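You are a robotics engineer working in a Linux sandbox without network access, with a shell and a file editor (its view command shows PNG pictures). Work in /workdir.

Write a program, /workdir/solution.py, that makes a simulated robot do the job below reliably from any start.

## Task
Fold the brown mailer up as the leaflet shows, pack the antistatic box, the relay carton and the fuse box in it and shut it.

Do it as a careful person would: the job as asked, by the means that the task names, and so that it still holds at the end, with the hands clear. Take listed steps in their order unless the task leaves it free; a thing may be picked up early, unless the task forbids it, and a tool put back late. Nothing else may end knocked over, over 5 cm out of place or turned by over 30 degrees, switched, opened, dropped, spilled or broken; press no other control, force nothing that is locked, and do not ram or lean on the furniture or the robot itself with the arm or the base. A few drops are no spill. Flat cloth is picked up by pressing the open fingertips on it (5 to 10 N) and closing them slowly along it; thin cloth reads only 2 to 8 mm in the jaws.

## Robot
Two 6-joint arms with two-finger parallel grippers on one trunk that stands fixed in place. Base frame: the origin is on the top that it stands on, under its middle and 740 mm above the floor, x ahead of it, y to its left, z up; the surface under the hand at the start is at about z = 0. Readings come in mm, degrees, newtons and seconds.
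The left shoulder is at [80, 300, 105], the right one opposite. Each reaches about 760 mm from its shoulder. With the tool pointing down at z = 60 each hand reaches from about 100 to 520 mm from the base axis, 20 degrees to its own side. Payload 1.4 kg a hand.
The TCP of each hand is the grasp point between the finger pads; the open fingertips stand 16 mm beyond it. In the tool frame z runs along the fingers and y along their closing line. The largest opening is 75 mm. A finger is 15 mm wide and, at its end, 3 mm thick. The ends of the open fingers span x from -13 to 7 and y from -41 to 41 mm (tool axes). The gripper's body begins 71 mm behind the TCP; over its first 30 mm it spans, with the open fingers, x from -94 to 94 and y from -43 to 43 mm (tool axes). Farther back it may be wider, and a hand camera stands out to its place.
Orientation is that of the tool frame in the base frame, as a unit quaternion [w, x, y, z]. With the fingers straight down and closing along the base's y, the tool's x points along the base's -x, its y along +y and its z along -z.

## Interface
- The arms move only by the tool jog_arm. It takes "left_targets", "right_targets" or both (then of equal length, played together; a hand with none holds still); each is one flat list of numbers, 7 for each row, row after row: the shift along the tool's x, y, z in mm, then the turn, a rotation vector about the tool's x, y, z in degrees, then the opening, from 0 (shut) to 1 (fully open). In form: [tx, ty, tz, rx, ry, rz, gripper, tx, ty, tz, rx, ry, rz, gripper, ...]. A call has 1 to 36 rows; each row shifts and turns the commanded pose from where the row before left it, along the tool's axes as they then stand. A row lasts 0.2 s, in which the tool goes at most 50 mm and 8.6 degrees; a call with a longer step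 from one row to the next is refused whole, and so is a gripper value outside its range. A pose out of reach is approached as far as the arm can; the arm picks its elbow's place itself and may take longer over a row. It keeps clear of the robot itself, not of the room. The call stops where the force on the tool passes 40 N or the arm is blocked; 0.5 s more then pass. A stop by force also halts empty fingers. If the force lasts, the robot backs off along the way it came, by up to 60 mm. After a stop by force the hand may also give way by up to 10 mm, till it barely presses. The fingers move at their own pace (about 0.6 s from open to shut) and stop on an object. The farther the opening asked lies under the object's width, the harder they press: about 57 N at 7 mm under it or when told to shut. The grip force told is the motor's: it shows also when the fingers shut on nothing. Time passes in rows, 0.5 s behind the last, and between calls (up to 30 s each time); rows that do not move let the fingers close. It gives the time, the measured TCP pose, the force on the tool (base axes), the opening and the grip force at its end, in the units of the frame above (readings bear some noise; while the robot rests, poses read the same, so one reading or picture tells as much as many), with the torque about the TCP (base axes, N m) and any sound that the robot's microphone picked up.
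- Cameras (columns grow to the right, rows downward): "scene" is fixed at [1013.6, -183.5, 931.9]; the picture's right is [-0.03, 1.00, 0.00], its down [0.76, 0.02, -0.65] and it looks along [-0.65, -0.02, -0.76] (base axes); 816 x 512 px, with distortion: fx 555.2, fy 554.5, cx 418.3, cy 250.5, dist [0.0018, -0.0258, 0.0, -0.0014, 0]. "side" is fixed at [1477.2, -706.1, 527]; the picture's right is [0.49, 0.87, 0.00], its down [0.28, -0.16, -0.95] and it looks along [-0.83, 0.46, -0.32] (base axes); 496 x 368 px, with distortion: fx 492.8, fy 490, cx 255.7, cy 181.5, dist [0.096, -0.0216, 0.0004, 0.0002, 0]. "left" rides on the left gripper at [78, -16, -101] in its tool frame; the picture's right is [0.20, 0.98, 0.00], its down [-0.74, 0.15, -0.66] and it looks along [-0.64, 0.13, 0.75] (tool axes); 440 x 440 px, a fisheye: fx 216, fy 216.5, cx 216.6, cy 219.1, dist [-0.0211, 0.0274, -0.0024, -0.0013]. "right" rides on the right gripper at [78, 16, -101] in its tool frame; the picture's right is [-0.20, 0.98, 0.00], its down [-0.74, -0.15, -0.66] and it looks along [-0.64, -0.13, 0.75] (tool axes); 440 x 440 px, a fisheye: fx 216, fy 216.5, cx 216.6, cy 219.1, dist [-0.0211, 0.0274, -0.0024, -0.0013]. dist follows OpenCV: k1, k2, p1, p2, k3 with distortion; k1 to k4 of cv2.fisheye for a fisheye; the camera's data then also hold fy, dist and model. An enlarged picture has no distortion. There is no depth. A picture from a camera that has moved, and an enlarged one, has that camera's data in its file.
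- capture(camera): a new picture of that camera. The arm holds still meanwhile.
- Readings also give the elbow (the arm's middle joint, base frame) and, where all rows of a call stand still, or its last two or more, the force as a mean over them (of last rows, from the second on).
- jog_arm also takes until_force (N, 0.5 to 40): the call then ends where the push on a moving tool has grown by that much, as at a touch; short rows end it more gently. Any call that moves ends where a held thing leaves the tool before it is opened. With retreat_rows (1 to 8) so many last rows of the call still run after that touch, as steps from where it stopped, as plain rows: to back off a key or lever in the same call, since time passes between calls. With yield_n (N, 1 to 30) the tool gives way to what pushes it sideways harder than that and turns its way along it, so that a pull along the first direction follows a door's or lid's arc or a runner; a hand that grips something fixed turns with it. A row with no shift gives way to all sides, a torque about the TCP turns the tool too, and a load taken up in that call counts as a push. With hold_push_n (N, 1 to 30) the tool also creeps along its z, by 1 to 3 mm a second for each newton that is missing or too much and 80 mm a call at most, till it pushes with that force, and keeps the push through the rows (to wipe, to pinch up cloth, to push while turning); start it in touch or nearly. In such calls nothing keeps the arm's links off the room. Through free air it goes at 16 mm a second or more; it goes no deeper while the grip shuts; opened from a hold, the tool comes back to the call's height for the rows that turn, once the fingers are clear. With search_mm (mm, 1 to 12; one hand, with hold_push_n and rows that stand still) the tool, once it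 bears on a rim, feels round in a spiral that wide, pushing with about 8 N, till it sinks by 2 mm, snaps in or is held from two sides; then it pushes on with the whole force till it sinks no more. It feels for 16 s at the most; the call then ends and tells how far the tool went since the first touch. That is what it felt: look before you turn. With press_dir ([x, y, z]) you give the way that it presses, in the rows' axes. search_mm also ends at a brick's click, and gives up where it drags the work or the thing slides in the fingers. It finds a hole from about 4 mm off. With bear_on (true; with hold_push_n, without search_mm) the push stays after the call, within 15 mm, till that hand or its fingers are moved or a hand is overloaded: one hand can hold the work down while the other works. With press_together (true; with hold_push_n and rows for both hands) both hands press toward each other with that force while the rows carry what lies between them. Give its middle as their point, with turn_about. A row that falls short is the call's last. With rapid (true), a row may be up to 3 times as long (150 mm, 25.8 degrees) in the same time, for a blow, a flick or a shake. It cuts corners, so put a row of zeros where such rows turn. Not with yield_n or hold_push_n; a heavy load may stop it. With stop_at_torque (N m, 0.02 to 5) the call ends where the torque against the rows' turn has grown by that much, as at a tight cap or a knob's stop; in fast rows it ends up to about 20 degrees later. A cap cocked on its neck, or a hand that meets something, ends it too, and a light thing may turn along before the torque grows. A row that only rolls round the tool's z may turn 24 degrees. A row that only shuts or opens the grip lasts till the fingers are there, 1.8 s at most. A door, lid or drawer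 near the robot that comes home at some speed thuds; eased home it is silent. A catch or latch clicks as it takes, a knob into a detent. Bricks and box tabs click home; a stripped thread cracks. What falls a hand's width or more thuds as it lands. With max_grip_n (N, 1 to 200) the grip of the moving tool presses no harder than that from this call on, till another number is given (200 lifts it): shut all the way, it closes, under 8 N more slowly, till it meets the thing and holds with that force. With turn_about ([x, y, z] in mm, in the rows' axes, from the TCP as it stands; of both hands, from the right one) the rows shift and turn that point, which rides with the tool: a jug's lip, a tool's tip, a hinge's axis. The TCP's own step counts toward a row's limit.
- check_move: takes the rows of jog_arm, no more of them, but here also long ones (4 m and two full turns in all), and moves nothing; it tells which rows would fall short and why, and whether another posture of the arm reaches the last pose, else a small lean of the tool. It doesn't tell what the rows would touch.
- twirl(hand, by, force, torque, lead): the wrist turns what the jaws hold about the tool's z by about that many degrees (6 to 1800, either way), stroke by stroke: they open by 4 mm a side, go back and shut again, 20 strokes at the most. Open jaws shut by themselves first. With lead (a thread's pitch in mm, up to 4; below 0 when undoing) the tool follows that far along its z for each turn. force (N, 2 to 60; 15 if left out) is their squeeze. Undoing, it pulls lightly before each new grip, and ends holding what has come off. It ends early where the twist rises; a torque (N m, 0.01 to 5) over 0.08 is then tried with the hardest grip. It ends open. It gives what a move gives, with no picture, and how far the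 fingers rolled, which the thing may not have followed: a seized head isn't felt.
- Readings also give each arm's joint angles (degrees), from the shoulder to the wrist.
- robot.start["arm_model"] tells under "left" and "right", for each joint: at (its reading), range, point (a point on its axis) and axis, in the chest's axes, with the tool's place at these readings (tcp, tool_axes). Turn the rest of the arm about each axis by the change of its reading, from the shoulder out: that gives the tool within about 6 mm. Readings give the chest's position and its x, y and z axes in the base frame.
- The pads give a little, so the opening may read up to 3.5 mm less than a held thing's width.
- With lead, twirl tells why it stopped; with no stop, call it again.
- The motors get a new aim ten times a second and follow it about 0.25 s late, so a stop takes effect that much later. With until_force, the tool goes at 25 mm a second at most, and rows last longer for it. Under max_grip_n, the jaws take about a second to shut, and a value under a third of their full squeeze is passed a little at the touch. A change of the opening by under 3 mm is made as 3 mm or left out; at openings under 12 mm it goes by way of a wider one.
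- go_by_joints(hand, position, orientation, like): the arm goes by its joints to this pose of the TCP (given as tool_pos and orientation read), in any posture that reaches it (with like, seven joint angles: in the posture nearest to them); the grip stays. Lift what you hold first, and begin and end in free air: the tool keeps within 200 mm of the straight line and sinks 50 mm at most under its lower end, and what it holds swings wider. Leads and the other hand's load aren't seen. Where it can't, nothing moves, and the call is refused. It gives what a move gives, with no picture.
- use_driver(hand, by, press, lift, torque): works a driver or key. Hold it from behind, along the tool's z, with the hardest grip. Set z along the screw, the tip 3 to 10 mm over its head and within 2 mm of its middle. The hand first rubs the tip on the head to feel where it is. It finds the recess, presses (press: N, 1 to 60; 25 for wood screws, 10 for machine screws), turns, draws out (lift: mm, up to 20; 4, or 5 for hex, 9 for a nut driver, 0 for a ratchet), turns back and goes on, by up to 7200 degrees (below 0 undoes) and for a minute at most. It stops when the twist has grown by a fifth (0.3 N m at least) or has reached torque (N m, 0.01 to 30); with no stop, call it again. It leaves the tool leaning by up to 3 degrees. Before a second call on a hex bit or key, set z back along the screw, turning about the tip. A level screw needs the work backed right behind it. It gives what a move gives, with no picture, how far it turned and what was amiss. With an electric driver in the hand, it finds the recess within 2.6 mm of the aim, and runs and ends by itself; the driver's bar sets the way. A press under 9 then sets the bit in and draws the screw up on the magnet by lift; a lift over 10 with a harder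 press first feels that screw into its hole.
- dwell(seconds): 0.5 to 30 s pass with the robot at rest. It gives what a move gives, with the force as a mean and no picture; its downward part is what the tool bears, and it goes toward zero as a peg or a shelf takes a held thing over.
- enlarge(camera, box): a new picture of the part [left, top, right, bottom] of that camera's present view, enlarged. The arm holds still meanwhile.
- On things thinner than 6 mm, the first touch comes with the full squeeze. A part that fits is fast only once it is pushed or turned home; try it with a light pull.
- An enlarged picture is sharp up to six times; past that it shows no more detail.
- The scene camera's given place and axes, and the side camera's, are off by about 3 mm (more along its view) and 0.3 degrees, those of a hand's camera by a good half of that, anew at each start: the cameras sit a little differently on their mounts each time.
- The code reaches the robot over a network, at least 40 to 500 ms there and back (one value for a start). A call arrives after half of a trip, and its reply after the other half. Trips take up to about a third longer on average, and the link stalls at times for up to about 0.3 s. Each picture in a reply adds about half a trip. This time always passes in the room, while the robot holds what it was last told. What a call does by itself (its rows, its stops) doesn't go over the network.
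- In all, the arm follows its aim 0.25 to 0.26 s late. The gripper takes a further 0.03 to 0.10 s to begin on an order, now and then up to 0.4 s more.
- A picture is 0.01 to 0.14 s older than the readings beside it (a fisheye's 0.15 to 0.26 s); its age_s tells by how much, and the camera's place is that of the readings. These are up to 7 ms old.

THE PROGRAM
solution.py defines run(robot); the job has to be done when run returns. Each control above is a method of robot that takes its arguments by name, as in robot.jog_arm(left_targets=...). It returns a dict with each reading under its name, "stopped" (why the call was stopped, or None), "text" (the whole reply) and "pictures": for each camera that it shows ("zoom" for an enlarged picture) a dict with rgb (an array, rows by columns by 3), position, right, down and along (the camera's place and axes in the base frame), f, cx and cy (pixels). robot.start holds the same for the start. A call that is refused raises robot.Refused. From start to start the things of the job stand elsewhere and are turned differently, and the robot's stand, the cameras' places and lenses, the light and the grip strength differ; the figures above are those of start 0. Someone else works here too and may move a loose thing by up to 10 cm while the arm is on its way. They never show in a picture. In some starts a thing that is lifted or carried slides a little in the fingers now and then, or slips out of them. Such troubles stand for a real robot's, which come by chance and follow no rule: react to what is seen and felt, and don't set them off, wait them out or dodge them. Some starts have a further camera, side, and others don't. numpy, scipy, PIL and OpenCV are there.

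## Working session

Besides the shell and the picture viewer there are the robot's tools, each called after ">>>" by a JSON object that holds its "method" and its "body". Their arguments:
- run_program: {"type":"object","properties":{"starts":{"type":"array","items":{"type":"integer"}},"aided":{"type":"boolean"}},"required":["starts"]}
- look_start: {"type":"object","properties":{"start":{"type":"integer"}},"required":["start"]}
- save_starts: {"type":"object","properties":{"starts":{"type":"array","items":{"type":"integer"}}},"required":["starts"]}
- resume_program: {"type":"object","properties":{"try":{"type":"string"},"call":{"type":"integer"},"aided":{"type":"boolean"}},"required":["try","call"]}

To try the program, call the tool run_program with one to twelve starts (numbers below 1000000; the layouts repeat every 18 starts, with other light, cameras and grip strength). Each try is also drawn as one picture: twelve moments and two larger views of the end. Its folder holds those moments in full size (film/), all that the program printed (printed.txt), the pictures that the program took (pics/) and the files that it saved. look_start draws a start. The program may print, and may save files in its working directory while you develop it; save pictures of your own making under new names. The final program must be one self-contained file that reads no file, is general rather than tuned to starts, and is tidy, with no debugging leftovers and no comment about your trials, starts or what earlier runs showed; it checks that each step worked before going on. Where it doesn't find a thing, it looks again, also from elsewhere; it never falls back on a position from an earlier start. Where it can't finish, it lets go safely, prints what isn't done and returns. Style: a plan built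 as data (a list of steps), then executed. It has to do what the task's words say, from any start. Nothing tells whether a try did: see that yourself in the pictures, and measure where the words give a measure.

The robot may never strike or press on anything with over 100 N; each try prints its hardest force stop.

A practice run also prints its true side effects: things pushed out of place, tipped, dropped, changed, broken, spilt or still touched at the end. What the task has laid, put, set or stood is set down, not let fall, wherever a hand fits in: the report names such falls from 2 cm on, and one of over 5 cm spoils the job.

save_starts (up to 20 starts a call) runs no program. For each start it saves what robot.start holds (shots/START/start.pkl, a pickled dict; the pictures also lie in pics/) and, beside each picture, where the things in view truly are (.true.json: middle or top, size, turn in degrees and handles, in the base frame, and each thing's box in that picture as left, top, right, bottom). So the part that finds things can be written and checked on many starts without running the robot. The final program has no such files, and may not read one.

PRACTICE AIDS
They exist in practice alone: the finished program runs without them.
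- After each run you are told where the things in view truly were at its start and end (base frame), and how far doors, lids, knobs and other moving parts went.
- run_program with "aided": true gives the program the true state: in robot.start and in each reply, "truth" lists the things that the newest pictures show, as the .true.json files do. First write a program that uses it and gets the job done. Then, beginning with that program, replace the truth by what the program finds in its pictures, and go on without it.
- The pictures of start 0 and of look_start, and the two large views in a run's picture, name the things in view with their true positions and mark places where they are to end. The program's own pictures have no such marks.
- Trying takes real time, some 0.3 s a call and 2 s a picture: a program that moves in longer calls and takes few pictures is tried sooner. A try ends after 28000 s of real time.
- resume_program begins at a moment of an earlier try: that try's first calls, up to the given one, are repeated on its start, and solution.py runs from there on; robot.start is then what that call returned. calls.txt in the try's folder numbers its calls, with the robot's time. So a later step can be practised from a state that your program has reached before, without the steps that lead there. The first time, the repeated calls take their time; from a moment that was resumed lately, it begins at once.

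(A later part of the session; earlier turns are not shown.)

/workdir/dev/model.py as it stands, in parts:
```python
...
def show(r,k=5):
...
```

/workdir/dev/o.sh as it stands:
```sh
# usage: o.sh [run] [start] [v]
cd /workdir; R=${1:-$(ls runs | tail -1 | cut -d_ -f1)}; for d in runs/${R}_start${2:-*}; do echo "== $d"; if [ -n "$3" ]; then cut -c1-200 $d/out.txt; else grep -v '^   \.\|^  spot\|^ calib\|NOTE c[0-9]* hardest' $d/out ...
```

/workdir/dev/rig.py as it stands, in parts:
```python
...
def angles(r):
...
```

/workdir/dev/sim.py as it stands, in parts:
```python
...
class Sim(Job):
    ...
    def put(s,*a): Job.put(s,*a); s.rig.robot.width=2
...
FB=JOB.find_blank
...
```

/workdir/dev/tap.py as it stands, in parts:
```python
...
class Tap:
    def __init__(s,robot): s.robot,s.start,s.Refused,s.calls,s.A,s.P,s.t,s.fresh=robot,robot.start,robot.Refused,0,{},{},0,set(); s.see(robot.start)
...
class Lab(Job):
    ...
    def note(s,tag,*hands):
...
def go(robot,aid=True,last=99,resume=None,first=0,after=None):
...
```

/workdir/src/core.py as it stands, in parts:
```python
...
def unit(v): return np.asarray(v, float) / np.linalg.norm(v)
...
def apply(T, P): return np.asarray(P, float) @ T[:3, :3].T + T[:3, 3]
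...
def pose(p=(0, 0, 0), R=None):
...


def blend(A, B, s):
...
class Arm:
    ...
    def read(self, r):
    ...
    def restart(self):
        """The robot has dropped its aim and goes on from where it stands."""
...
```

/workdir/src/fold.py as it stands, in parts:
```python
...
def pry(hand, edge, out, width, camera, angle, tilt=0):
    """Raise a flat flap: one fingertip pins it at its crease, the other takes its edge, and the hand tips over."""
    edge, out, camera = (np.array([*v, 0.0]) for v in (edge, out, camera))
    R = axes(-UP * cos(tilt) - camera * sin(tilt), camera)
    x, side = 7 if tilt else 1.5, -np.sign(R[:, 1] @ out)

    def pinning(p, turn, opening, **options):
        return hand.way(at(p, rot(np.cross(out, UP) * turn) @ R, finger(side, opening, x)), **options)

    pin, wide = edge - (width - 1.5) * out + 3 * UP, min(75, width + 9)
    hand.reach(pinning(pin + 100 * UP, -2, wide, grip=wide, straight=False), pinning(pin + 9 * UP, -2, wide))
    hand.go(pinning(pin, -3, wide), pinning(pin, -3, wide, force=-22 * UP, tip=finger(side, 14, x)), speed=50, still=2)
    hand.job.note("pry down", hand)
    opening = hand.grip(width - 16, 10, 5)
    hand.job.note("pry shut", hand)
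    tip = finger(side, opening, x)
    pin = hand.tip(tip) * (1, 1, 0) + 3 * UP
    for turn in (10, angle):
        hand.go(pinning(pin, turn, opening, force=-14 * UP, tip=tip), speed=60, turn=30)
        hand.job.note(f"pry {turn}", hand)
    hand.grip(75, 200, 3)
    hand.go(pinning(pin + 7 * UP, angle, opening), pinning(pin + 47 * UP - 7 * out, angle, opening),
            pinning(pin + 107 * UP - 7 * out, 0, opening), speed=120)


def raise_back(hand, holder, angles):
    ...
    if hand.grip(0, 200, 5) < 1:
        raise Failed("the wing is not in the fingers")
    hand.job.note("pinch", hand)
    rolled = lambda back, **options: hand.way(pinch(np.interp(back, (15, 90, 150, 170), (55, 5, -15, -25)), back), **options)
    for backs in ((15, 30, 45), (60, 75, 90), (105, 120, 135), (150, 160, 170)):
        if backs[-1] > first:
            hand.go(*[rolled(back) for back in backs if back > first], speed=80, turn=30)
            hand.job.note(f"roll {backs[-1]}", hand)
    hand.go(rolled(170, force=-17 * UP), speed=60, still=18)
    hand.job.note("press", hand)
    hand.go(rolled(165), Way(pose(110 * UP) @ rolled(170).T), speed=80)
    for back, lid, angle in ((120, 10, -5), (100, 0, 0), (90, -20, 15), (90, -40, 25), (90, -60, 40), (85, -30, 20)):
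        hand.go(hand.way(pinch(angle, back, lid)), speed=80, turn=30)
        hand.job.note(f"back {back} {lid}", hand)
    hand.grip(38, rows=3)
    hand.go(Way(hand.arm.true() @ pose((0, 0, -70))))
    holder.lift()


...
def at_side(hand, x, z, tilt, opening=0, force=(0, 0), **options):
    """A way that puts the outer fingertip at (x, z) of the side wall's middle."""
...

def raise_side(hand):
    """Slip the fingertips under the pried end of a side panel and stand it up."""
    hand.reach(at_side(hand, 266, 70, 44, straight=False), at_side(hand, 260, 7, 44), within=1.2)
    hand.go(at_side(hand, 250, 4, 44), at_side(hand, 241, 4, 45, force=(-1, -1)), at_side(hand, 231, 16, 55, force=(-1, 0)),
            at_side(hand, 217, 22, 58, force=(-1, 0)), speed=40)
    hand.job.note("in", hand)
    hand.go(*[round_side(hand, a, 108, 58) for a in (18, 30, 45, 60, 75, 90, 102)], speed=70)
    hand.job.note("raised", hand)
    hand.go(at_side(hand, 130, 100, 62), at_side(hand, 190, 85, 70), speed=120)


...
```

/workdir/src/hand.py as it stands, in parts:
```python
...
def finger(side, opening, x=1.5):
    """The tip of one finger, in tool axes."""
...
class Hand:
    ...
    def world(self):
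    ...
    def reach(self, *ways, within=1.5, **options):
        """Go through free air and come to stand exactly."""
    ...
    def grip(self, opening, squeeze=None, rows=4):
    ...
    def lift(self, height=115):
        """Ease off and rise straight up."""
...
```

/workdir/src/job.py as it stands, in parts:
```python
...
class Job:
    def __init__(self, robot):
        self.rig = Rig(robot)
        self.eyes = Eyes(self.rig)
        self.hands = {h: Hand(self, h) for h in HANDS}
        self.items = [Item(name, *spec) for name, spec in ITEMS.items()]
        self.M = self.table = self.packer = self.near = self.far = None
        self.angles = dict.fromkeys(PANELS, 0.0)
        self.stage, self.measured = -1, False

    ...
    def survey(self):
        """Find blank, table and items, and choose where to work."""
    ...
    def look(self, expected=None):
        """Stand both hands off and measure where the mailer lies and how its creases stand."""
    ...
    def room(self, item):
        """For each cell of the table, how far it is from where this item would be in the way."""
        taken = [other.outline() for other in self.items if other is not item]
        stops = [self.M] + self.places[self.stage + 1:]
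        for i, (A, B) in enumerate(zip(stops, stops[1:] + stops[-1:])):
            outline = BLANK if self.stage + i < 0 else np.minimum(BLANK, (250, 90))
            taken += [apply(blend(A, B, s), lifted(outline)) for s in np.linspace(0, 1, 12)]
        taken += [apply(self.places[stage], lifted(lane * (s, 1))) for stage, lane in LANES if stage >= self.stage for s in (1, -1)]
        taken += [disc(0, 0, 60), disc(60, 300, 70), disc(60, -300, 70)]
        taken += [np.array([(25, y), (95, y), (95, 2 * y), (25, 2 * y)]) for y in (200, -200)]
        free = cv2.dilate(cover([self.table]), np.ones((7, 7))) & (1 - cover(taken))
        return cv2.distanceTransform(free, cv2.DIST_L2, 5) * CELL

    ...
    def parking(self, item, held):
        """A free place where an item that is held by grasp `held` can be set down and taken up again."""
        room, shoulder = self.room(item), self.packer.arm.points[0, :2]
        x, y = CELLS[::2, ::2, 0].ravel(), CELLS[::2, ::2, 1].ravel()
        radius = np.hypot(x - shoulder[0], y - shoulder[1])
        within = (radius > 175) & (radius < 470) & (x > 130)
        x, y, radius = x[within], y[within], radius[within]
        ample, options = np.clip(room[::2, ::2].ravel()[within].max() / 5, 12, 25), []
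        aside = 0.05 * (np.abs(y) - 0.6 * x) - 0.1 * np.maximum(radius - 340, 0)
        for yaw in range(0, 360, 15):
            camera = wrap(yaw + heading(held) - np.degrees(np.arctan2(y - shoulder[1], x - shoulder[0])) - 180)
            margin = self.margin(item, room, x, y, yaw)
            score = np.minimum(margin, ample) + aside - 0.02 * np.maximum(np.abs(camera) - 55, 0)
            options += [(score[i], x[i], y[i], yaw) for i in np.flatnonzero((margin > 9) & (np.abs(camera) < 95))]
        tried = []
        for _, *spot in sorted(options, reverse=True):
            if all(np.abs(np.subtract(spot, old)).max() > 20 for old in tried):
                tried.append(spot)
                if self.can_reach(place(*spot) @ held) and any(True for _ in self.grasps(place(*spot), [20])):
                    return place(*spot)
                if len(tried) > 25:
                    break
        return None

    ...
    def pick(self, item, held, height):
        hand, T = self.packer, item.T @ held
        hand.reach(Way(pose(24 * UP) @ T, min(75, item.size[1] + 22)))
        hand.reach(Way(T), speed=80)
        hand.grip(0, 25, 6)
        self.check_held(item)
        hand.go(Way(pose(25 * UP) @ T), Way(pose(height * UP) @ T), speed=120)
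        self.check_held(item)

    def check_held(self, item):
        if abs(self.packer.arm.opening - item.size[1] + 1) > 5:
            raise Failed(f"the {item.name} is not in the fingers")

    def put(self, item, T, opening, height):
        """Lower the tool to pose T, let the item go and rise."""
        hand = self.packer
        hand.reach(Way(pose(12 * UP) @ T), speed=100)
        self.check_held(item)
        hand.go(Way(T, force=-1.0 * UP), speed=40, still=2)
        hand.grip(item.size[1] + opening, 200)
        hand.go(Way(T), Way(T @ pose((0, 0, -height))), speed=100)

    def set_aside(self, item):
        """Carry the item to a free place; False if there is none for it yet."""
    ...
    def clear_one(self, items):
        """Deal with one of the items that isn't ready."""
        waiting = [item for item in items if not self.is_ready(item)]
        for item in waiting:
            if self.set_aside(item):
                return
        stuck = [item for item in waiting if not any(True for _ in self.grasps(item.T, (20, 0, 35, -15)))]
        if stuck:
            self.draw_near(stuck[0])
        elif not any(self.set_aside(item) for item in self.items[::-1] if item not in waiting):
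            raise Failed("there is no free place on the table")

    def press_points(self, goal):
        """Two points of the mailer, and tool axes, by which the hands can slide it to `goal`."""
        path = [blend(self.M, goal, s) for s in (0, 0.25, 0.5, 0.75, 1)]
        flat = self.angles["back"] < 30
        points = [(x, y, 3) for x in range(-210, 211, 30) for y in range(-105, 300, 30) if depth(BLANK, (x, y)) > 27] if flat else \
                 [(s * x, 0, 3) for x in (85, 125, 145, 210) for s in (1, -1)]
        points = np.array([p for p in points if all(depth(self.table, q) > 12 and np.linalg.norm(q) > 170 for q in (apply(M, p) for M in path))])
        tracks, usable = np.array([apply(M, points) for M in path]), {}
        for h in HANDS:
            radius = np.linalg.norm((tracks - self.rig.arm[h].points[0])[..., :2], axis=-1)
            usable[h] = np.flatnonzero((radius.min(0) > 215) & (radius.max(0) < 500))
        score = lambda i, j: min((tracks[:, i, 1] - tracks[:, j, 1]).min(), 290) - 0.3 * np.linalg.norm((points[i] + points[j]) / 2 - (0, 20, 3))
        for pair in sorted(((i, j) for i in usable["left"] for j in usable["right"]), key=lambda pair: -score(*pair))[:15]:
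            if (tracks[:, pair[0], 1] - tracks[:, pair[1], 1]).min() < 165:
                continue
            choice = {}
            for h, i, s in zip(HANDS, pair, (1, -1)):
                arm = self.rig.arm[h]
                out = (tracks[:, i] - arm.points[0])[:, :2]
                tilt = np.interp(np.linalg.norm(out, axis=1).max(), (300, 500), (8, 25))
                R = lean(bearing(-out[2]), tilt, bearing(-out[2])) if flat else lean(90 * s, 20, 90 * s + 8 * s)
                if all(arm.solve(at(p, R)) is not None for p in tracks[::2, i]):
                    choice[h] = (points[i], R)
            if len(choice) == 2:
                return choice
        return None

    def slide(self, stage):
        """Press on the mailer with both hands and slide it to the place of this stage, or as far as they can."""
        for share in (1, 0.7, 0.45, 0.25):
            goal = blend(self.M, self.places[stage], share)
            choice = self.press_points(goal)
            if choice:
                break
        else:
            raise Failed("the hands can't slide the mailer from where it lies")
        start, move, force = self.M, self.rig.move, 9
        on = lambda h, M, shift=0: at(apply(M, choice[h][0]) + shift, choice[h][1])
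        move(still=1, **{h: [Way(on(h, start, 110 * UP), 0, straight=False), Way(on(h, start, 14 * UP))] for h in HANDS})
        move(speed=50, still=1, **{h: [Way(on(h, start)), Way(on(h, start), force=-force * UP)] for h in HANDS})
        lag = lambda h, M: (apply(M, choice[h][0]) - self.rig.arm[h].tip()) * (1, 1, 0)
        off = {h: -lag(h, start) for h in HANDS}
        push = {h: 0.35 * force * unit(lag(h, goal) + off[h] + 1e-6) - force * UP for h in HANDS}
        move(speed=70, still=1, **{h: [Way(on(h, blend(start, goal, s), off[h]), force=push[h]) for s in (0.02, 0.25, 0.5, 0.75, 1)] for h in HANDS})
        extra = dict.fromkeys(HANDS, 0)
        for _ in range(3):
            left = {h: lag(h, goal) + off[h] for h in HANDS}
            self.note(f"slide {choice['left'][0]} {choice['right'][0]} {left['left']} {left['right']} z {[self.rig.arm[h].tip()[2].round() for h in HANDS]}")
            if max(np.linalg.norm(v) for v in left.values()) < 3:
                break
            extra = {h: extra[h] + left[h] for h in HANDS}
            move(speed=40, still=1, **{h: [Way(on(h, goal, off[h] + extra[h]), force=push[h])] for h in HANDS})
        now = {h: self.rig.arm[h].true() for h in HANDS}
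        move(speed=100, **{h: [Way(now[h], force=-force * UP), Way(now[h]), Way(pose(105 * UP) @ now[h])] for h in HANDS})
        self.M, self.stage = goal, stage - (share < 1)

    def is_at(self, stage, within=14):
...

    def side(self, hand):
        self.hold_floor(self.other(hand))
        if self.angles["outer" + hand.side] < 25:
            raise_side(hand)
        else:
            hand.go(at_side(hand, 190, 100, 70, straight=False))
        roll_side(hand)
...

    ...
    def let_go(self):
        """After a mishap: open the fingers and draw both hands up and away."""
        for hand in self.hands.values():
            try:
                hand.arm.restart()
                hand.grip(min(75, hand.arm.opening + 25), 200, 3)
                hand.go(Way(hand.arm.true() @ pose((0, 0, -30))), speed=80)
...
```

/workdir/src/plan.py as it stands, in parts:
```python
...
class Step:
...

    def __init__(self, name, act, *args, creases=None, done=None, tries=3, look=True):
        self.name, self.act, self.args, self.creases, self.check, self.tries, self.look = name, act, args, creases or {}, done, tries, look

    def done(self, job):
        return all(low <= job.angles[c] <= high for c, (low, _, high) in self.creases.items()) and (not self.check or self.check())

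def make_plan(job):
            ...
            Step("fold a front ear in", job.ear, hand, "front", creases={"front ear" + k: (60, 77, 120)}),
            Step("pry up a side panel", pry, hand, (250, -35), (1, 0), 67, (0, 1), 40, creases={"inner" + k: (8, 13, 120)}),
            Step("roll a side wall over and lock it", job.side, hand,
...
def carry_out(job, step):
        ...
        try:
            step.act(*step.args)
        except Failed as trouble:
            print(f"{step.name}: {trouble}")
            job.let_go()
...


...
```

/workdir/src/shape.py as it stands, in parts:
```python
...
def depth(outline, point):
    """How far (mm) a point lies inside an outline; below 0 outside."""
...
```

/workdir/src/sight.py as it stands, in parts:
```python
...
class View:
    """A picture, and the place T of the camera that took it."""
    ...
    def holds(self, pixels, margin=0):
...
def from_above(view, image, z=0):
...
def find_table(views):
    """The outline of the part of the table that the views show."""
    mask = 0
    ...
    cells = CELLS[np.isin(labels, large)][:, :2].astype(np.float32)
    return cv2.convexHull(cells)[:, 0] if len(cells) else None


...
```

```bash
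cd /workdir; cat > dev/t8.py <<'E'
from sim import *
ims=[]
for n in (1,2,3,6,7,10,12,14,15,16,17,8):
    JOB.find_blank=FB; j=Sim(n,False); j.survey(); v=j.v
    im=from_above(v,v.lens['rgb'])[0].copy(); px=lambda P:[np.round((np.array(P)[:,:2]-CORNER)[:,::-1]/CELL).astype(np.int32)]
    items,j.items=j.items,[]; room=j.room(None); im[room>0]=im[room>0]*0.7+np.array([0,70,0])
    cv2.polylines(im,px(j.table),True,(255,0,0))
    im=im[50:270,75:275]; im=cv2.resize(im,None,fx=1.5,fy=1.5); cv2.putText(im,str(n),(3,14),0,0.5,(0,255,255),1); ims.append(im[...,::-1])
    print(n,j.table[:,0].max(),j.table[:,1].min(),(j.table[:,0]+j.table[:,1]).min(),j.table[:,0].min(),end=' | ')
cv2.imwrite('/workdir/out/p.png',np.vstack([np.hstack(ims[i:i+4]) for i in range(0,12,4)]))
E
python dev/t8.py
```

```text
1 500.0 -360.0 -588.0 -232.0 | 2 444.0 -428.0 -700.0 -280.0 | 3 496.0 -372.0 -592.0 -236.0 | 6 508.0 -364.0 -580.0 -224.0 | 7 500.0 -368.0 -588.0 -228.0 | 10 548.0 -368.0 -452.0 -176.0 | 12 500.0 -364.0 -584.0 -232.0 | 14 444.0 -356.0 -636.0 -284.0 | 15 440.0 -368.0 -656.0 -296.0 | 16 492.0 -368.0 -600.0 -244.0 | 17 504.0 -372.0 -584.0 -216.0 | 8 732.0 -768.0 -556.0 -400.0 | 
```

View /workdir/out/p.png

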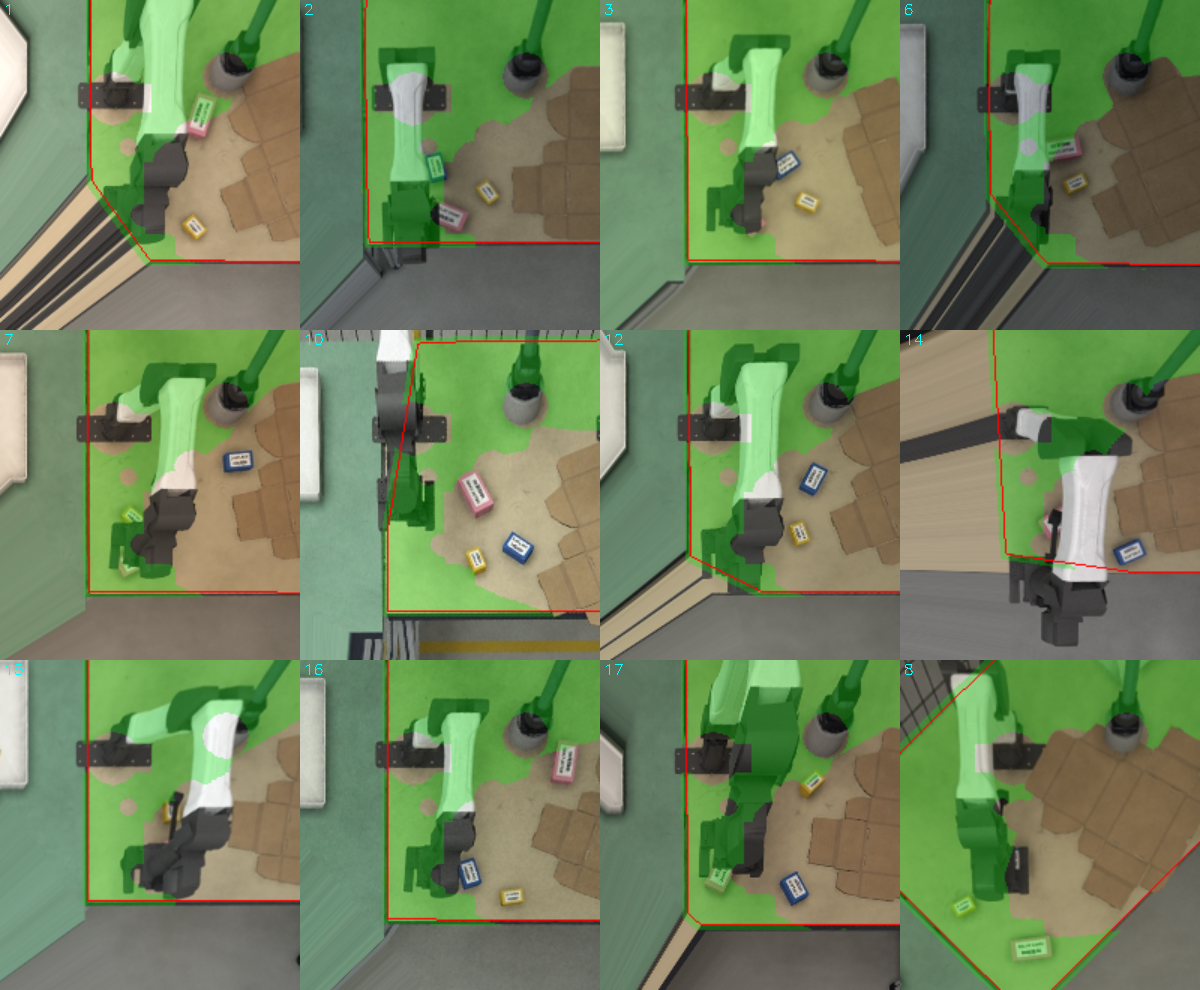

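```bash
cd /workdir; python - <<'E'
def sub(p,*pairs):
    s=open(p).read()
    for a,b in pairs:
        assert s.count(a)==1,(p,s.count(a),a)
        s=s.replace(a,b)
    open(p,'w').write(s)
open('dev/ed.py','w').write('''def sub(p,*pairs):
    p='/workdir/src/'+p+'.py'; s=open(p).read()
    for a,b in pairs:
        assert s.count(a)==1,(p,s.count(a),a)
        s=s.replace(a,b)
    open(p,'w').write(s)
def block(p,first,after,text):
    p='/workdir/src/'+p+'.py'; s=open(p).read(); a=s.index(first); b=s.index(after,a+1) if after else len(s)
    open(p,'w').write(s[:a]+text+s[b:])
''')
E
cd dev; python - <<'E'
from ed import *
sub('sight',('"""The outline of the part of the table that the views show."""','"""The corners of the least rectangle round what the views show of the table."""'),
 ("return cv2.convexHull(cells)[:, 0] if len(cells) else None","return cv2.boxPoints(cv2.minAreaRect(cells)) if len(cells) else None"))
sub('fold',("force=-22 * UP, tip=finger(side, 14, x))","force=-24 * UP, tip=finger(side, 34, x))"),
 ('''    hand.go(rolled(170, force=-17 * UP), speed=60, still=18)
    hand.job.note("press", hand)
''','''    for force in (18, 22, 25, 28, 28):
        hand.go(rolled(170, force=-force * UP), speed=60, still=8)
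        hand.job.note("press", hand)
        if hand.tip()[2] < 32:
            break
'''),
 ('''def raise_side(hand):
    """Slip the fingertips under the pried end of a side panel and stand it up."""
    hand.reach(at_side(hand, 266, 70, 44, straight=False), at_side(hand, 260, 7, 44), within=1.2)
    hand.go(at_side(hand, 250, 4, 44), at_side(hand, 241, 4, 45, force=(-1, -1)), at_side''','''def raise_side(hand, overhangs):
    """Slip the fingertips under the end of a side panel, which is pried up or overhangs the table, and stand it up."""
    low = -14 if overhangs else 4
    hand.reach(at_side(hand, 266, 70, 44, straight=False), at_side(hand, 260 + 6 * overhangs, low + 3, 44), within=1.2)
    hand.go(at_side(hand, 250, low, 44), at_side(hand, 241, low, 45, force=(-1, -1)), at_side'''))
sub('job',("raise_side(hand)\n","raise_side(hand, self.overhangs(hand))\n"),
 ("    def side(self, hand):",'''    def overhangs(self, hand):
        """Whether the end of the side panel lies beyond the table's edge."""
        return depth(self.table, apply(hand.world(), (238, -6, 0))) < -4

    def side(self, hand):'''),
 ("self.stage, self.measured = -1, False","self.stage, self.measured, self.lanes, self.carried = -1, False, LANES, None"),
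 ("for stage, lane in LANES if","for stage, lane in self.lanes if"),
 ("within = (radius > 175) & (radius < 470) & (x > 130)\n",'''within = (radius > 175) & (radius < 470) & (x > 130)
        for a, b in zip(self.table, np.roll(self.table, 1, 0)):
            out = unit((a + b) / 2 - self.table.mean(0))
            if out[0] < -0.3:                # room for the gripper before whatever stands behind the table
                within &= (a[0] - x) * out[0] + (a[1] - y) * out[1] > 190
'''),
 ('''        elif not any(self.set_aside(item) for item in self.items[::-1] if item not in waiting):
''','''        elif self.lanes:
            self.lanes = ()
        else:
'''),
 ('''        self.check_held(item)
        hand.go(Way(pose(25 * UP) @ T)''','''        self.check_held(item)
        self.carried = item, T
        hand.go(Way(pose(25 * UP) @ T)'''),
 ('''    def check_held(self, item):
        if abs(self.packer.arm.opening - item.size[1] + 1) > 5:
''','''    def holds(self, item):
        return abs(self.packer.arm.opening - item.size[1] + 1) < 5 and self.packer.arm.squeeze > 3

    def check_held(self, item):
        if not self.holds(item):
'''),
 ('''        hand.grip(item.size[1] + opening, 200)
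''','''        self.carried = None
        hand.grip(item.size[1] + opening, 200)
'''),
 ('''        """After a mishap: open the fingers and draw both hands up and away."""
        for hand in self.hands.values():
            try:
                hand.arm.restart()
''','''        """After a mishap: put back what is carried, open the fingers and draw both hands up and away."""
        for hand in self.hands.values():
            try:
                hand.arm.restart()
                if hand is self.packer and self.carried and self.holds(self.carried[0]):
                    item, T = self.carried
                    hand.lift()
                    hand.go(Way(pose(100 * UP) @ T, straight=False))
                    self.put(item, T, 16, 30)
'''),
 ("        self.M, self.stage = goal, stage - (share < 1)","        self.M, self.stage = goal, max(self.stage, stage - (share < 1))"),
 ("            goal = blend(self.M, self.places[stage], share)\n","            goal = blend(self.M, self.places[stage], 1.1 * share)\n"),
 ("        self.M, self.stage = goal, max","        self.M, self.stage = blend(start, goal, 0.88), max"),
 ('''                 [(s * x, 0, 3) for x in (85, 125, 145, 210) for s in (1, -1)]
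''','''                 [(hand.sign * x, y, z) for hand in self.hands.values() for x, y, z in
                  ([(105, -25, 71)] if self.angles["outer" + hand.side] > 60 else [(85, 0, 3), (125, 0, 3), (140, 0, 3)])]
'''))
sub('plan',('''def __init__(self, name, act, *args, creases=None, done=None, tries=3, look=True):
        self.name, self.act, self.args, self.creases, self.check, self.tries, self.look = name, act, args, creases or {}, done, tries, look

    def done(self, job):
        return all(''','''def __init__(self, name, act, *args, creases=None, done=None, unless=None, tries=3, look=True):
        self.name, self.act, self.args, self.creases = name, act, args, creases or {}
        self.check, self.unless, self.tries, self.look = done, unless, tries, look

    def done(self, job):
        if self.unless and self.unless():
            return True
        return all('''),
 ('''creases={"inner" + k: (8, 13, 120)}),''','''creases={"inner" + k: (7, 13, 120)},
                 unless=partial(job.overhangs, hand)),'''),
 ('''        try:
            step.act(*step.args)
''','''        try:
            if step.creases and not job.is_at(job.stage, 30):
                job.slide(job.stage)
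                job.look()
            step.act(*step.args)
'''))
E
cd ..; python - <<'E'
import sys,glob; sys.path.insert(0,'/workdir/dev')
from tap import *
def load(f):
    d=pickle.load(open(f,'rb')); V=[]
    for p in d['views']:
        L=dict(p['lens']); L['rgb']=cv2.imdecode(L['rgb'],1); v=View(L,p['camera']); v.T,v.table,v.posture=p['T'],p['table'],p['posture']; V.append(v)
    return d,V
for f in sorted(glob.glob('runs/05[59]_start*/look01.pkl')):
    d,V=load(f); t=find_table([v for v in V if v.camera=='scene']); print(f[5:17],t.round().tolist())
E
python dev/t6.py 0 | grep -v '^  '; python dev/t6.py 1 | grep -v '^  '
```

```text
055_start0/l [[-572.0, 32.0], [312.0, -852.0], [832.0, -332.0], [-52.0, 552.0]]
055_start15/ [[-288.0, -372.0], [436.0, -372.0], [436.0, 876.0], [-288.0, 876.0]]
055_start2/l [[-280.0, -412.0], [452.0, -412.0], [452.0, 824.0], [-280.0, 824.0]]
055_start4/l [[-638.0, 116.0], [237.0, -779.0], [762.0, -265.0], [-113.0, 630.0]]
059_start1/l [[-213.0, -360.0], [512.0, -369.0], [528.0, 880.0], [-197.0, 889.0]]
059_start3/l [[-224.0, 884.0], [-224.0, -368.0], [504.0, -368.0], [504.0, 884.0]]
059_start5/l [[-578.0, 41.0], [305.0, -850.0], [826.0, -334.0], [-56.0, 557.0]]
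059_start8/l [[-644.0, 120.0], [228.0, -775.0], [754.0, -263.0], [-119.0, 632.0]]
0 ok right set_:r set_:f slid:0 12s
1 ok left set_:a set_:r set_:f slid:0 10s
2 ok left set_:a set_:r set_:f slid:0 11s
3 ok left set_:a set_:r set_:f slid:0 12s
4 ok right set_:a- set_:r set_:a- set_:f set_:a- draw:a set_:a slid:-1 slid:0 13s
5 ok right set_:a set_:r- set_:f set_:r- draw:r set_:r slid:-1 slid:0 14s
6 ok left set_:a set_:r set_:f slid:0 11s
7 ok left set_:a set_:r set_:f slid:0 11s
8 ok right set_:a- set_:r set_:a- draw:a set_:a slid:0 12s
9 ok right set_:a set_:r- draw:r slid:0 11s
10 ok left set_:a set_:r set_:f slid:0 11s
11 ok right set_:a set_:r set_:f slid:0 11s
12 ok left set_:a set_:r set_:f slid:0 10s
13 ok right set_:a set_:r slid:0 11s
14 ok left set_:a set_:r set_:f- set_:f slid:-1 slid:0 13s
15 ok left set_:a set_:r set_:f slid:0 11s
16 ok left set_:a set_:r set_:f slid:0 11s
17 ok left set_:a set_:r set_:f slid:0 11s
```

>>> {"method": "run_program", "body": {"starts": [1,3,5,8], "aided": true}}

```text
start 1: the program ran to its end; ended at 423 s after 258 calls; force stops 0; side effects: none; picture: runs/060_start1/film.png
truly, at the start (base frame, mm): brown mailer middle [274.0, 231.0, 2.0], turned 112.0 degrees; antistatic box middle [121.0, -80.0, 9.0], turned -18.0 degrees; brown mailer inside top [270.0, 230.0, 3.0], turned 112.0 degrees; relay carton middle [329.0, -202.0, 9.0], turned 40.0 degrees; fuse box middle [414.0, -94.0, 9.0], turned 42.0 degrees; brown mailer front wall middle [367.0, 269.0, 2.0], turned to 0.0 degrees (shut 90.0, open 0.0); brown mailer right front ear middle [315.0, 393.0, 2.0], turned to -0.0 degrees (shut 90.0, open 0.0); brown mailer left front ear middle [416.0, 143.0, 2.0], turned to -0.0 degrees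 (shut 90.0, open 0.0); brown mailer right outer wall middle [221.0, 363.0, 2.0], turned to 0.0 degrees (shut 90.0, open 0.0); brown mailer left outer wall middle [327.0, 99.0, 2.0], turned to 0.0 degrees (shut 90.0, open 0.0); brown mailer right wall top middle [207.0, 398.0, 2.0], turned to 0.0 degrees (shut 90.0, open 0.0); brown mailer left wall top middle [341.0, 64.0, 2.0], turned to 0.0 degrees (shut 90.0, open 0.0); brown mailer back wall middle [180.0, 194.0, 2.0], turned to -0.0 degrees (shut 90.0, open 0.0); brown mailer right inner wall middle [193.0, 432.0, 2.0], turned to 0.0 degrees (shut 90.0, open 0.0); brown mailer right back ear middle [131.0, 319.0, 2.0], turned to 0.0 degrees (shut 90.0, open 0.0); brown mailer left inner wall middle [355.0, 30.0, 2.0], turned to 0.0 degrees (shut 90.0, open 0.0)
truly, at the end (base frame, mm): brown mailer middle [279.0, 33.0, 2.0], turned 88.0 degrees; antistatic box middle [236.0, -306.0, 9.0], turned -134.0 degrees; brown mailer inside top [275.0, 33.0, 3.0], turned 88.0 degrees; relay carton middle [321.0, -330.0, 9.0], turned 16.0 degrees; fuse box middle [403.0, -332.0, 9.0], turned -59.0 degrees; brown mailer left lid wing middle [171.0, -85.0, 129.0], turned to 5.1 degrees (shut 90.0, open 0.0); brown mailer right lid wing middle [178.0, 159.0, 128.0], turned to 0.1 degrees (shut 90.0, open 0.0); brown mailer right inner wall middle [288.0, 250.0, 2.0], turned to 0.2 degrees (shut 90.0, open 0.0); brown mailer left inner wall middle [271.0, -183.0, 2.0], turned to 0.1 degrees (shut 90.0, open 0.0); brown mailer right wall top middle [286.0, 213.0, 2.0], turned to 0.3 degrees (shut 90.0, open 0.0); brown mailer left wall top middle [273.0, -147.0, 2.0], turned to 0.2 degrees (shut 90.0, open 0.0); brown mailer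 right outer wall middle [285.0, 175.0, 2.0], turned to 0.0 degrees (shut 90.0, open 0.0); brown mailer left outer wall middle [274.0, -109.0, 2.0], turned to 0.0 degrees (shut 90.0, open 0.0); brown mailer right front ear middle [382.0, 164.0, 13.0], turned to 0.8 degrees (shut 90.0, open 0.0); brown mailer left front ear middle [372.0, -106.0, 12.0], turned to 0.4 degrees (shut 90.0, open 0.0); brown mailer right back ear middle [195.0, 165.0, 32.0], turned to -37.4 degrees (shut 90.0, open 0.0)
truly, parts that move: brown mailer front wall turns from 90 (shut) to 0 (open) degrees: 0 at the start, 0 to 31.8 on the way, 18.9 at the end; brown mailer right front ear turns from 90 (shut) to 0 (open) degrees: -0 at the start, -0 to 1.6 on the way, 0.8 at the end; brown mailer left front ear turns from 90 (shut) to 0 (open) degrees: -0 at the start, -0 to 0.4 on the way, 0.4 at the end; brown mailer right outer wall turns from 90 (shut) to 0 (open) degrees: 0 at the start, -2.8 to 1.6 on the way, 0 at the end; brown mailer left outer wall turns from 90 (shut) to 0 (open) degrees: 0 at the start, 0 to 0.7 on the way, 0 at the end; brown mailer right wall top turns from 90 (shut) to 0 (open) degrees: 0 at the start, -0.2 to 12.3 on the way, 0.3 at the end; brown mailer left wall top turns from 90 (shut) to 0 (open) degrees: 0 at the start, -0.2 to 0.3 on the way, 0.2 at the end; brown mailer back wall turns from 90 (shut) to 0 (open) degrees: -0 at the start, -0.1 to 82.4 on the way, 82.3 at the end

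start 3: the program ran to its end; ended at 1174 s after 616 calls; force stops 1, the hardest at 40 N; side effects: none; picture: runs/060_start3/film.png
truly, at the start (base frame, mm): brown mailer middle [266.0, 218.0, 2.0], turned 19.0 degrees; antistatic box middle [388.0, -221.0, 9.0], turned 47.0 degrees; brown mailer inside top [264.0, 222.0, 3.0], turned 19.0 degrees; relay carton middle [248.0, -111.0, 9.0], turned -56.0 degrees; fuse box middle [347.0, -53.0, 9.0], turned -115.0 degrees; brown mailer right outer wall middle [400.0, 265.0, 2.0], turned to 0.0 degrees (shut 90.0, open 0.0); brown mailer right wall top middle [435.0, 278.0, 2.0], turned to 0.0 degrees (shut 90.0, open 0.0); brown mailer right inner wall middle [470.0, 290.0, 2.0], turned to 0.0 degrees (shut 90.0, open 0.0); brown mailer right back ear middle [360.0, 356.0, 2.0], turned to 0.0 degrees (shut 90.0, open 0.0); brown mailer right front ear middle [426.0, 169.0, 2.0], turned to -0.0 degrees (shut 90.0, open 0.0); brown mailer back wall middle [232.0, 313.0, 2.0], turned to -0.0 degrees (shut 90.0, open 0.0); brown mailer right lid wing middle [314.0, 448.0, 2.0], turned to 0.0 degrees (shut 90.0, open 0.0); brown mailer front wall middle [299.0, 123.0, 2.0], turned to 0.0 degrees (shut 90.0, open 0.0); brown mailer lid middle [199.0, 406.0, 2.0], turned to 0.0 degrees (shut 90.0, open 0.0); brown mailer left back ear middle [105.0, 267.0, 2.0], turned to 0.0 degrees (shut 90.0, open 0.0); brown mailer left outer wall middle [131.0, 171.0, 2.0], turned to 0.0 degrees (shut 90.0, open 0.0)
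truly, at the end (base frame, mm): brown mailer middle [359.0, -32.0, 2.0], turned 70.0 degrees; antistatic box middle [318.0, -50.0, 12.0], turned 67.0 degrees; brown mailer inside top [356.0, -30.0, 3.0], turned 70.0 degrees; relay carton middle [403.0, 6.0, 12.0], turned 69.0 degrees; fuse box middle [380.0, -61.0, 12.0], turned -99.0 degrees; brown mailer left lid wing middle [239.0, -118.0, 134.0], turned to 6.1 degrees (shut 90.0, open 0.0); brown mailer left inner wall middle [304.0, -182.0, 43.0], turned to 74.1 degrees (shut 90.0, open 0.0); brown mailer left front ear middle [360.0, -140.0, 35.0], turned to 96.7 degrees (shut 90.0, open 0.0); brown mailer right lid wing middle [321.0, 113.0, 133.0], turned to -1.2 degrees (shut 90.0, open 0.0); brown mailer left wall top middle [297.0, -199.0, 14.0], turned to 44.5 degrees (shut 90.0, open 0.0); brown mailer left back ear middle [285.0, -125.0, 34.0], turned to 74.9 degrees (shut 90.0, open 0.0); brown mailer left outer wall middle [310.0, -165.0, 6.0], turned to 7.8 degrees (shut 90.0, open 0.0); brown mailer right wall top middle [396.0, 67.0, 70.0], turned to 79.2 degrees (shut 90.0, open 0.0); brown mailer lid middle [279.0, -2.0, 132.0], turned to -17.1 degrees (shut 90.0, open 0.0); brown mailer right outer wall middle [397.0, 70.0, 36.0], turned to 89.7 degrees (shut 90.0, open 0.0); brown mailer front wall middle [423.0, -55.0, 35.0], turned to 87.9 degrees (shut 90.0, open 0.0)
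truly, parts that move: brown mailer right outer wall turns from 90 (shut) to 0 (open) degrees: 0 at the start, -2.9 to 90.9 on the way, 89.7 at the end; brown mailer right wall top turns from 90 (shut) to 0 (open) degrees: 0 at the start, -1.9 to 92.3 on the way, 79.2 at the end; brown mailer right inner wall turns from 90 (shut) to 0 (open) degrees: 0 at the start, 0 to 117.1 on the way, 100.1 at the end; brown mailer right back ear turns from 90 (shut) to 0 (open) degrees: 0 at the start, -76.9 to 141.4 on the way, 89.6 at the end; brown mailer right front ear turns from 90 (shut) to 0 (open) degrees: -0 at the start, -73.6 to 149.8 on the way, 90 at the end; brown mailer back wall turns from 90 (shut) to 0 (open) degrees: -0 at the start, -0.1 to 125.1 on the way, 90.2 at the end; brown mailer right lid wing turns from 90 (shut) to 0 (open) degrees: 0 at the start, -3.5 to 10.1 on the way, -1.2 at the end; brown mailer front wall turns from 90 (shut) to 0 (open) degrees: 0 at the start, 0 to 160 on the way, 87.9 at the end

start 5: the program ran to its end; ended at 470 s after 305 calls; force stops 1, the hardest at 40 N; side effects: none; picture: runs/060_start5/film.png
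truly, at the start (base frame, mm): brown mailer middle [239.0, -148.0, 2.0], turned 167.0 degrees; antistatic box middle [491.0, -236.0, 11.0], turned -125.0 degrees; brown mailer inside top [238.0, -152.0, 3.0], turned 167.0 degrees; relay carton middle [601.0, -319.0, 9.0], turned 104.0 degrees; fuse box middle [456.0, -353.0, 9.0], turned -32.0 degrees; brown mailer left back ear middle [349.0, -274.0, 2.0], turned to 0.0 degrees (shut 90.0, open 0.0); brown mailer left wall top middle [415.0, -187.0, 2.0], turned to -0.0 degrees (shut 90.0, open 0.0); brown mailer left inner wall middle [451.0, -195.0, 2.0], turned to -0.0 degrees (shut 90.0, open 0.0); brown mailer left lid wing middle [315.0, -370.0, 2.0], turned to 0.0 degrees (shut 90.0, open 0.0); brown mailer left outer wall middle [378.0, -179.0, 2.0], turned to -0.0 degrees (shut 90.0, open 0.0); brown mailer back wall middle [217.0, -246.0, 2.0], turned to 0.0 degrees (shut 90.0, open 0.0); brown mailer lid middle [195.0, -342.0, 2.0], turned to -0.0 degrees (shut 90.0, open 0.0); brown mailer left front ear middle [393.0, -81.0, 2.0], turned to -0.0 degrees (shut 90.0, open 0.0); brown mailer tuck flap middle [174.0, -435.0, 2.0], turned to -0.0 degrees (shut 90.0, open 0.0); brown mailer front wall middle [261.0, -50.0, 2.0], turned to -0.0 degrees (shut 90.0, open 0.0); brown mailer right back ear middle [86.0, -215.0, 2.0], turned to 0.0 degrees (shut 90.0, open 0.0)
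truly, at the end (base frame, mm): brown mailer middle [293.0, -32.0, 2.0], turned 95.0 degrees; antistatic box middle [275.0, -547.0, 9.0], turned 164.0 degrees; brown mailer inside top [289.0, -32.0, 3.0], turned 95.0 degrees; relay carton middle [357.0, -629.0, 9.0], turned -166.0 degrees; fuse box middle [320.0, -476.0, 9.0], turned 0.0 degrees; brown mailer left lid wing middle [199.0, -163.0, 129.0], turned to 0.1 degrees (shut 90.0, open 0.0); brown mailer right lid wing middle [180.0, 82.0, 130.0], turned to 5.2 degrees (shut 90.0, open 0.0); brown mailer left inner wall middle [312.0, -247.0, 2.0], turned to 0.3 degrees (shut 90.0, open 0.0); brown mailer left wall top middle [309.0, -211.0, 2.0], turned to 0.3 degrees (shut 90.0, open 0.0); brown mailer right inner wall middle [274.0, 184.0, 2.0], turned to -0.1 degrees (shut 90.0, open 0.0); brown mailer right wall top middle [277.0, 148.0, 2.0], turned to 0.3 degrees (shut 90.0, open 0.0); brown mailer left outer wall middle [305.0, -173.0, 2.0], turned to 0.0 degrees (shut 90.0, open 0.0); brown mailer right outer wall middle [280.0, 110.0, 2.0], turned to 0.1 degrees (shut 90.0, open 0.0); brown mailer left back ear middle [218.0, -169.0, 31.0], turned to -30.8 degrees (shut 90.0, open 0.0); brown mailer left front ear middle [402.0, -157.0, 10.0], turned to 0.8 degrees (shut 90.0, open 0.0); brown mailer right back ear middle [195.0, 91.0, 32.0], turned to -30.0 degrees (shut 90.0, open 0.0)
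truly, parts that move: brown mailer left back ear turns from 90 (shut) to 0 (open) degrees: 0 at the start, -69.8 to 1 on the way, -30.8 at the end; brown mailer left wall top turns from 90 (shut) to 0 (open) degrees: -0 at the start, -0 to 12.5 on the way, 0.3 at the end; brown mailer left inner wall turns from 90 (shut) to 0 (open) degrees: -0 at the start, -0 to 3.1 on the way, 0.3 at the end; brown mailer left lid wing turns from 90 (shut) to 0 (open) degrees: 0 at the start, 0 to 0.1 on the way, 0.1 at the end; brown mailer left outer wall turns from 90 (shut) to 0 (open) degrees: -0 at the start, -4.2 to 3 on the way, 0 at the end; brown mailer back wall turns from 90 (shut) to 0 (open) degrees: 0 at the start, -0.1 to 81.8 on the way, 81.1 at the end; brown mailer lid turns from 90 (shut) to 0 (open) degrees: -0 at the start, -41 to 14.2 on the way, -15.7 at the end; brown mailer left front ear turns from 90 (shut) to 0 (open) degrees: -0 at the start, -0 to 3 on the way, 0.8 at the end

start 8: the program ran to its end; ended at 157 s after 119 calls; force stops 0; side effects: none; picture: runs/060_start8/film.png
truly, at the start (base frame, mm): brown mailer middle [223.0, 63.0, 2.0], turned 151.0 degrees; antistatic box middle [576.0, -244.0, 9.0], turned 97.0 degrees; brown mailer inside top [221.0, 60.0, 3.0], turned 151.0 degrees; relay carton middle [347.0, -275.0, 9.0], turned 178.0 degrees; fuse box middle [465.0, -422.0, 9.0], turned 119.0 degrees; brown mailer front wall middle [271.0, 151.0, 2.0], turned to 0.0 degrees (shut 90.0, open 0.0); brown mailer left lid wing middle [233.0, -172.0, 2.0], turned to 0.0 degrees (shut 90.0, open 0.0); brown mailer left front ear middle [389.0, 85.0, 2.0], turned to -0.0 degrees (shut 90.0, open 0.0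); brown mailer left back ear middle [293.0, -89.0, 2.0], turned to 0.0 degrees (shut 90.0, open 0.0); brown mailer right front ear middle [153.0, 215.0, 2.0], turned to -0.0 degrees (shut 90.0, open 0.0); brown mailer left inner wall middle [412.0, -42.0, 2.0], turned to 0.0 degrees (shut 90.0, open 0.0); brown mailer left wall top middle [380.0, -24.0, 2.0], turned to 0.0 degrees (shut 90.0, open 0.0); brown mailer left outer wall middle [347.0, -6.0, 2.0], turned to 0.0 degrees (shut 90.0, open 0.0); brown mailer lid middle [126.0, -112.0, 2.0], turned to -0.0 degrees (shut 90.0, open 0.0); brown mailer tuck flap middle [80.0, -195.0, 2.0], turned to -0.0 degrees (shut 90.0, open 0.0); brown mailer right outer wall middle [98.0, 132.0, 2.0], turned to 0.0 degrees (shut 90.0, open 0.0)
truly, at the end (base frame, mm): brown mailer middle [223.0, 63.0, 2.0], turned 151.0 degrees; antistatic box middle [576.0, -244.0, 9.0], turned 97.0 degrees; brown mailer inside top [221.0, 60.0, 3.0], turned 151.0 degrees; relay carton middle [270.0, -540.0, 9.0], turned -179.0 degrees; fuse box middle [465.0, -422.0, 9.0], turned 119.0 degrees; brown mailer right front ear middle [153.0, 215.0, 2.0], turned to -0.0 degrees (shut 90.0, open 0.0); brown mailer front wall middle [271.0, 151.0, 2.0], turned to 0.0 degrees (shut 90.0, open 0.0); brown mailer right outer wall middle [98.0, 132.0, 2.0], turned to 0.0 degrees (shut 90.0, open 0.0); brown mailer right wall top middle [65.0, 150.0, 2.0], turned to 0.0 degrees (shut 90.0, open 0.0); brown mailer right inner wall middle [33.0, 168.0, 2.0], turned to 0.0 degrees (shut 90.0, open 0.0); brown mailer left front ear middle [389.0, 85.0, 2.0], turned to -0.0 degrees (shut 90.0, open 0.0)
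truly, parts that move: brown mailer front wall turns from 90 (shut) to 0 (open) degrees: 0 at the start, 0 to 0 on the way, 0 at the end; brown mailer left lid wing turns from 90 (shut) to 0 (open) degrees: 0 at the start, 0 to 0 on the way, 0 at the end; brown mailer left front ear turns from 90 (shut) to 0 (open) degrees: -0 at the start, -0 to -0 on the way, -0 at the end; brown mailer left back ear turns from 90 (shut) to 0 (open) degrees: 0 at the start, 0 to 0 on the way, 0 at the end; brown mailer right front ear turns from 90 (shut) to 0 (open) degrees: -0 at the start, -0 to -0 on the way, -0 at the end; brown mailer left inner wall turns from 90 (shut) to 0 (open) degrees: 0 at the start, 0 to 0 on the way, 0 at the end; brown mailer left wall top turns from 90 (shut) to 0 (open) degrees: 0 at the start, 0 to 0 on the way, 0 at the end; brown mailer left outer wall turns from 90 (shut) to 0 (open) degrees: 0 at the start, 0 to 0 on the way, 0 at the end
```

```bash
cd /workdir; sh dev/o.sh
```

```text
== runs/060_start1
#0 set the things aside c15 t=13
#1 slide the blank in front of the robot c65 t=105
 look5 t=126 M=(394,65,81) moved(-3.9,-9.3,-1.5)
#2 measure it there c76 t=126
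#3 pry up a lid wing c98 t=146
 look7 t=186 M=(396,63,83) moved(0.7,2.1,2.0) W-=28
#4 raise the back wall c112 t=186
 look8 t=255 M=(393,59,82) moved(-4.3,2.6,-1.0) B=78 L=-21 BE+=-40 BE-=-40 W-=5
#5 draw the mailer near c144 t=255
 look9 t=274 M=(295,32,87) moved(-0.5,-1.3,-2.3)
#6 pry up the front wall c154 t=274
 look10 t=304 M=(300,32,87) moved(0.2,-5.0,0.0) F=9
#7 raise the front wall c169 t=304
 look11 t=343 M=(300,32,87) moved(0.0,0.0,0.0) F=14 FE+=1 FE-=0
 look12 t=382 M=(300,32,87) moved(0.0,0.0,0.0) F=16 FE+=1 FE-=0
 look13 t=422 M=(299,32,87) moved(-0.0,1.0,0.0) F=19 FE+=1 FE-=0
FAILED raise the front wall
== runs/060_start3
#0 set the things aside c15 t=16
#1 slide the blank in front of the robot c60 t=111
 look5 t=133 M=(390,68,82) moved(-0.8,-5.7,2.1)
#2 measure it there c70 t=133
#3 pry up a lid wing c92 t=158
 look7 t=203 M=(385,73,84) moved(0.5,3.1,2.0) W-=29
#4 raise the back wall c104 t=203
 look8 t=277 M=(379,70,82) moved(-2.7,5.7,-2.0) B=78 L=-20 BE+=-40 BE-=-37 W-=7
#5 draw the mailer near c134 t=277
 look9 t=298 M=(296,35,87) moved(2.1,-2.7,-2.4)
#6 pry up the front wall c144 t=298
 look10 t=329 M=(302,38,87) moved(2.5,-6.8,-0.0) F=7
 look11 t=361 M=(311,38,86) moved(0.6,-9.0,-1.0) F=8
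#7 raise the front wall c173 t=361
 look12 t=383 M=(291,32,88) moved(0.1,0.1,-1.5)
 look13 t=438 M=(287,34,90) moved(1.8,4.1,2.0) F=90 FE+=-38 FE-=-38
#8 push the mailer out c214 t=438
 look14 t=461 M=(360,35,90) moved(-0.0,-3.8,0.4)
#9 fold a back ear in c226 t=461
 look15 t=498 M=(360,58,91) moved(23.0,-0.6,1.0) BE-=-10
 look16 t=532 M=(360,58,91) moved(0.0,0.0,-0.0) BE-=72
#10 fold a front ear in c263 t=532
 look17 t=566 M=(360,58,91) moved(0.0,0.0,-0.0) FE-=68
#11 pry up a side panel c281 t=566
 look18 t=593 M=(360,51,91) moved(-7.0,0.0,-0.0) I-=8
#12 roll a side wall over and lock it c293 t=593
 look19 t=655 M=(362,53,91) moved(2.0,-2.0,-0.0) O-=90 t-=73 I-=106 FE-=90 BE-=90
#13 fold a back ear in c325 t=655
 look20 t=692 M=(362,53,91) moved(0.0,0.0,-0.0) BE+=73
#14 fold a front ear in c344 t=692
 look21 t=727 M=(362,53,91) moved(0.0,0.0,-0.0) FE+=77
#15 pry up a side panel c362 t=727
 look22 t=755 M=(362,59,91) moved(6.0,0.0,-0.0) I+=13
#16 roll a side wall over and lock it c375 t=755
  NOTE c403 stopped in row 2 (left hand): the force on the tool passed its limit at 40 N (the readings are from after the stop); t
roll a side wall over and lock it: the arm stopped: stopped in row 2 (left hand): the force on the tool passed its limit at 40 N (
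 look23 t=826 M=(359,22,88) moved(-37.0,4.0,-3.0) O+=90 t+=76 I+=103 FE+=90 BE+=90
#17 pack the antistatic box c416 t=826
 look25 t=883 M=(357,21,88) moved(-1.1,1.9,-0.0)
#18 pack the relay carton c451 t=883
 look27 t=940 M=(357,21,88) moved(0.0,0.0,-0.0)
#19 pack the fuse box c486 t=940
 look29 t=1003 M=(357,21,88) moved(0.0,0.0,-0.0)
#20 crease a lid wing c527 t=1003
 look30 t=1045 M=(377,28,78) moved(8.0,-19.6,-10.0) W+=2
  NOTE c551 heard: click, click
 look31 t=1066 M=(360,51,89) moved(16.2,-1.4,-0.2)
 look32 t=1107 M=(368,4,76) moved(-46.7,-8.6,-13.0) W+=1
 look33 t=1131 M=(383,26,79) moved(-7.3,-24.5,-10.2)
 look34 t=1171 M=(366,-27,71) moved(-55.6,6.6,-8.0) W+=-1
FAILED crease a lid wing
== runs/060_start5
#0 set the things aside c15 t=12
#1 slide the blank in front of the robot c94 t=133
 look6 t=157 M=(259,-68,147) moved(60.8,57.9,26.9)
 look7 t=179 M=(390,-61,105) moved(2.8,-6.7,5.7)
 look8 t=193 M=(387,-66,99) moved(-1.2,1.2,1.1)
#2 measure it there c128 t=193
#3 pry up a lid wing c150 t=211
 look10 t=248 M=(386,-66,98) moved(2.0,-0.3,-1.0) W+=28
#4 raise the back wall c164 t=248
 look11 t=317 M=(380,-59,100) moved(7.8,5.0,2.0) B=75 L=-17 BE+=-37 W+=8 BE-=-37
#5 draw the mailer near c199 t=317
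 look12 t=335 M=(295,-32,93) moved(1.0,-1.9,2.4)
#6 pry up the front wall c209 t=335
 look13 t=364 M=(300,-33,94) moved(-1.3,-4.9,1.0) F=7
#7 raise the front wall c224 t=364
 look14 t=402 M=(299,-33,94) moved(0.1,1.0,0.0) F=9 FE+=0 FE-=1
  NOTE c260 stopped in row 18 (right hand): the force on the tool passed its limit at 40 N (the readings are from after the stop);
raise the front wall: the arm stopped: stopped in row 18 (right hand): the force on the tool passed its limit at 40 N (the reading
 look15 t=429 M=(291,-31,95) moved(2.6,7.8,1.0) F=9 FE+=0 FE-=1
 look16 t=469 M=(291,-31,95) moved(0.0,0.0,0.0) F=14 FE+=0 FE-=1
FAILED raise the front wall
== runs/060_start8
#0 set the things aside c15 t=14
  NOTE c33 the right forearm leant on something, up to 33 N / stopped in row 10 (right hand): the arm was blocked (forearm on some
set the things aside: the arm stopped: stopped in row 10 (right hand): the arm was blocked (forearm on something outside); the com
  NOTE c35 the right forearm leant on something, up to 4 N
  NOTE c39 the right forearm leant on something, up to 9 N
  NOTE c41 the right forearm leant on something, up to 4 N
FAILED set the things aside
```

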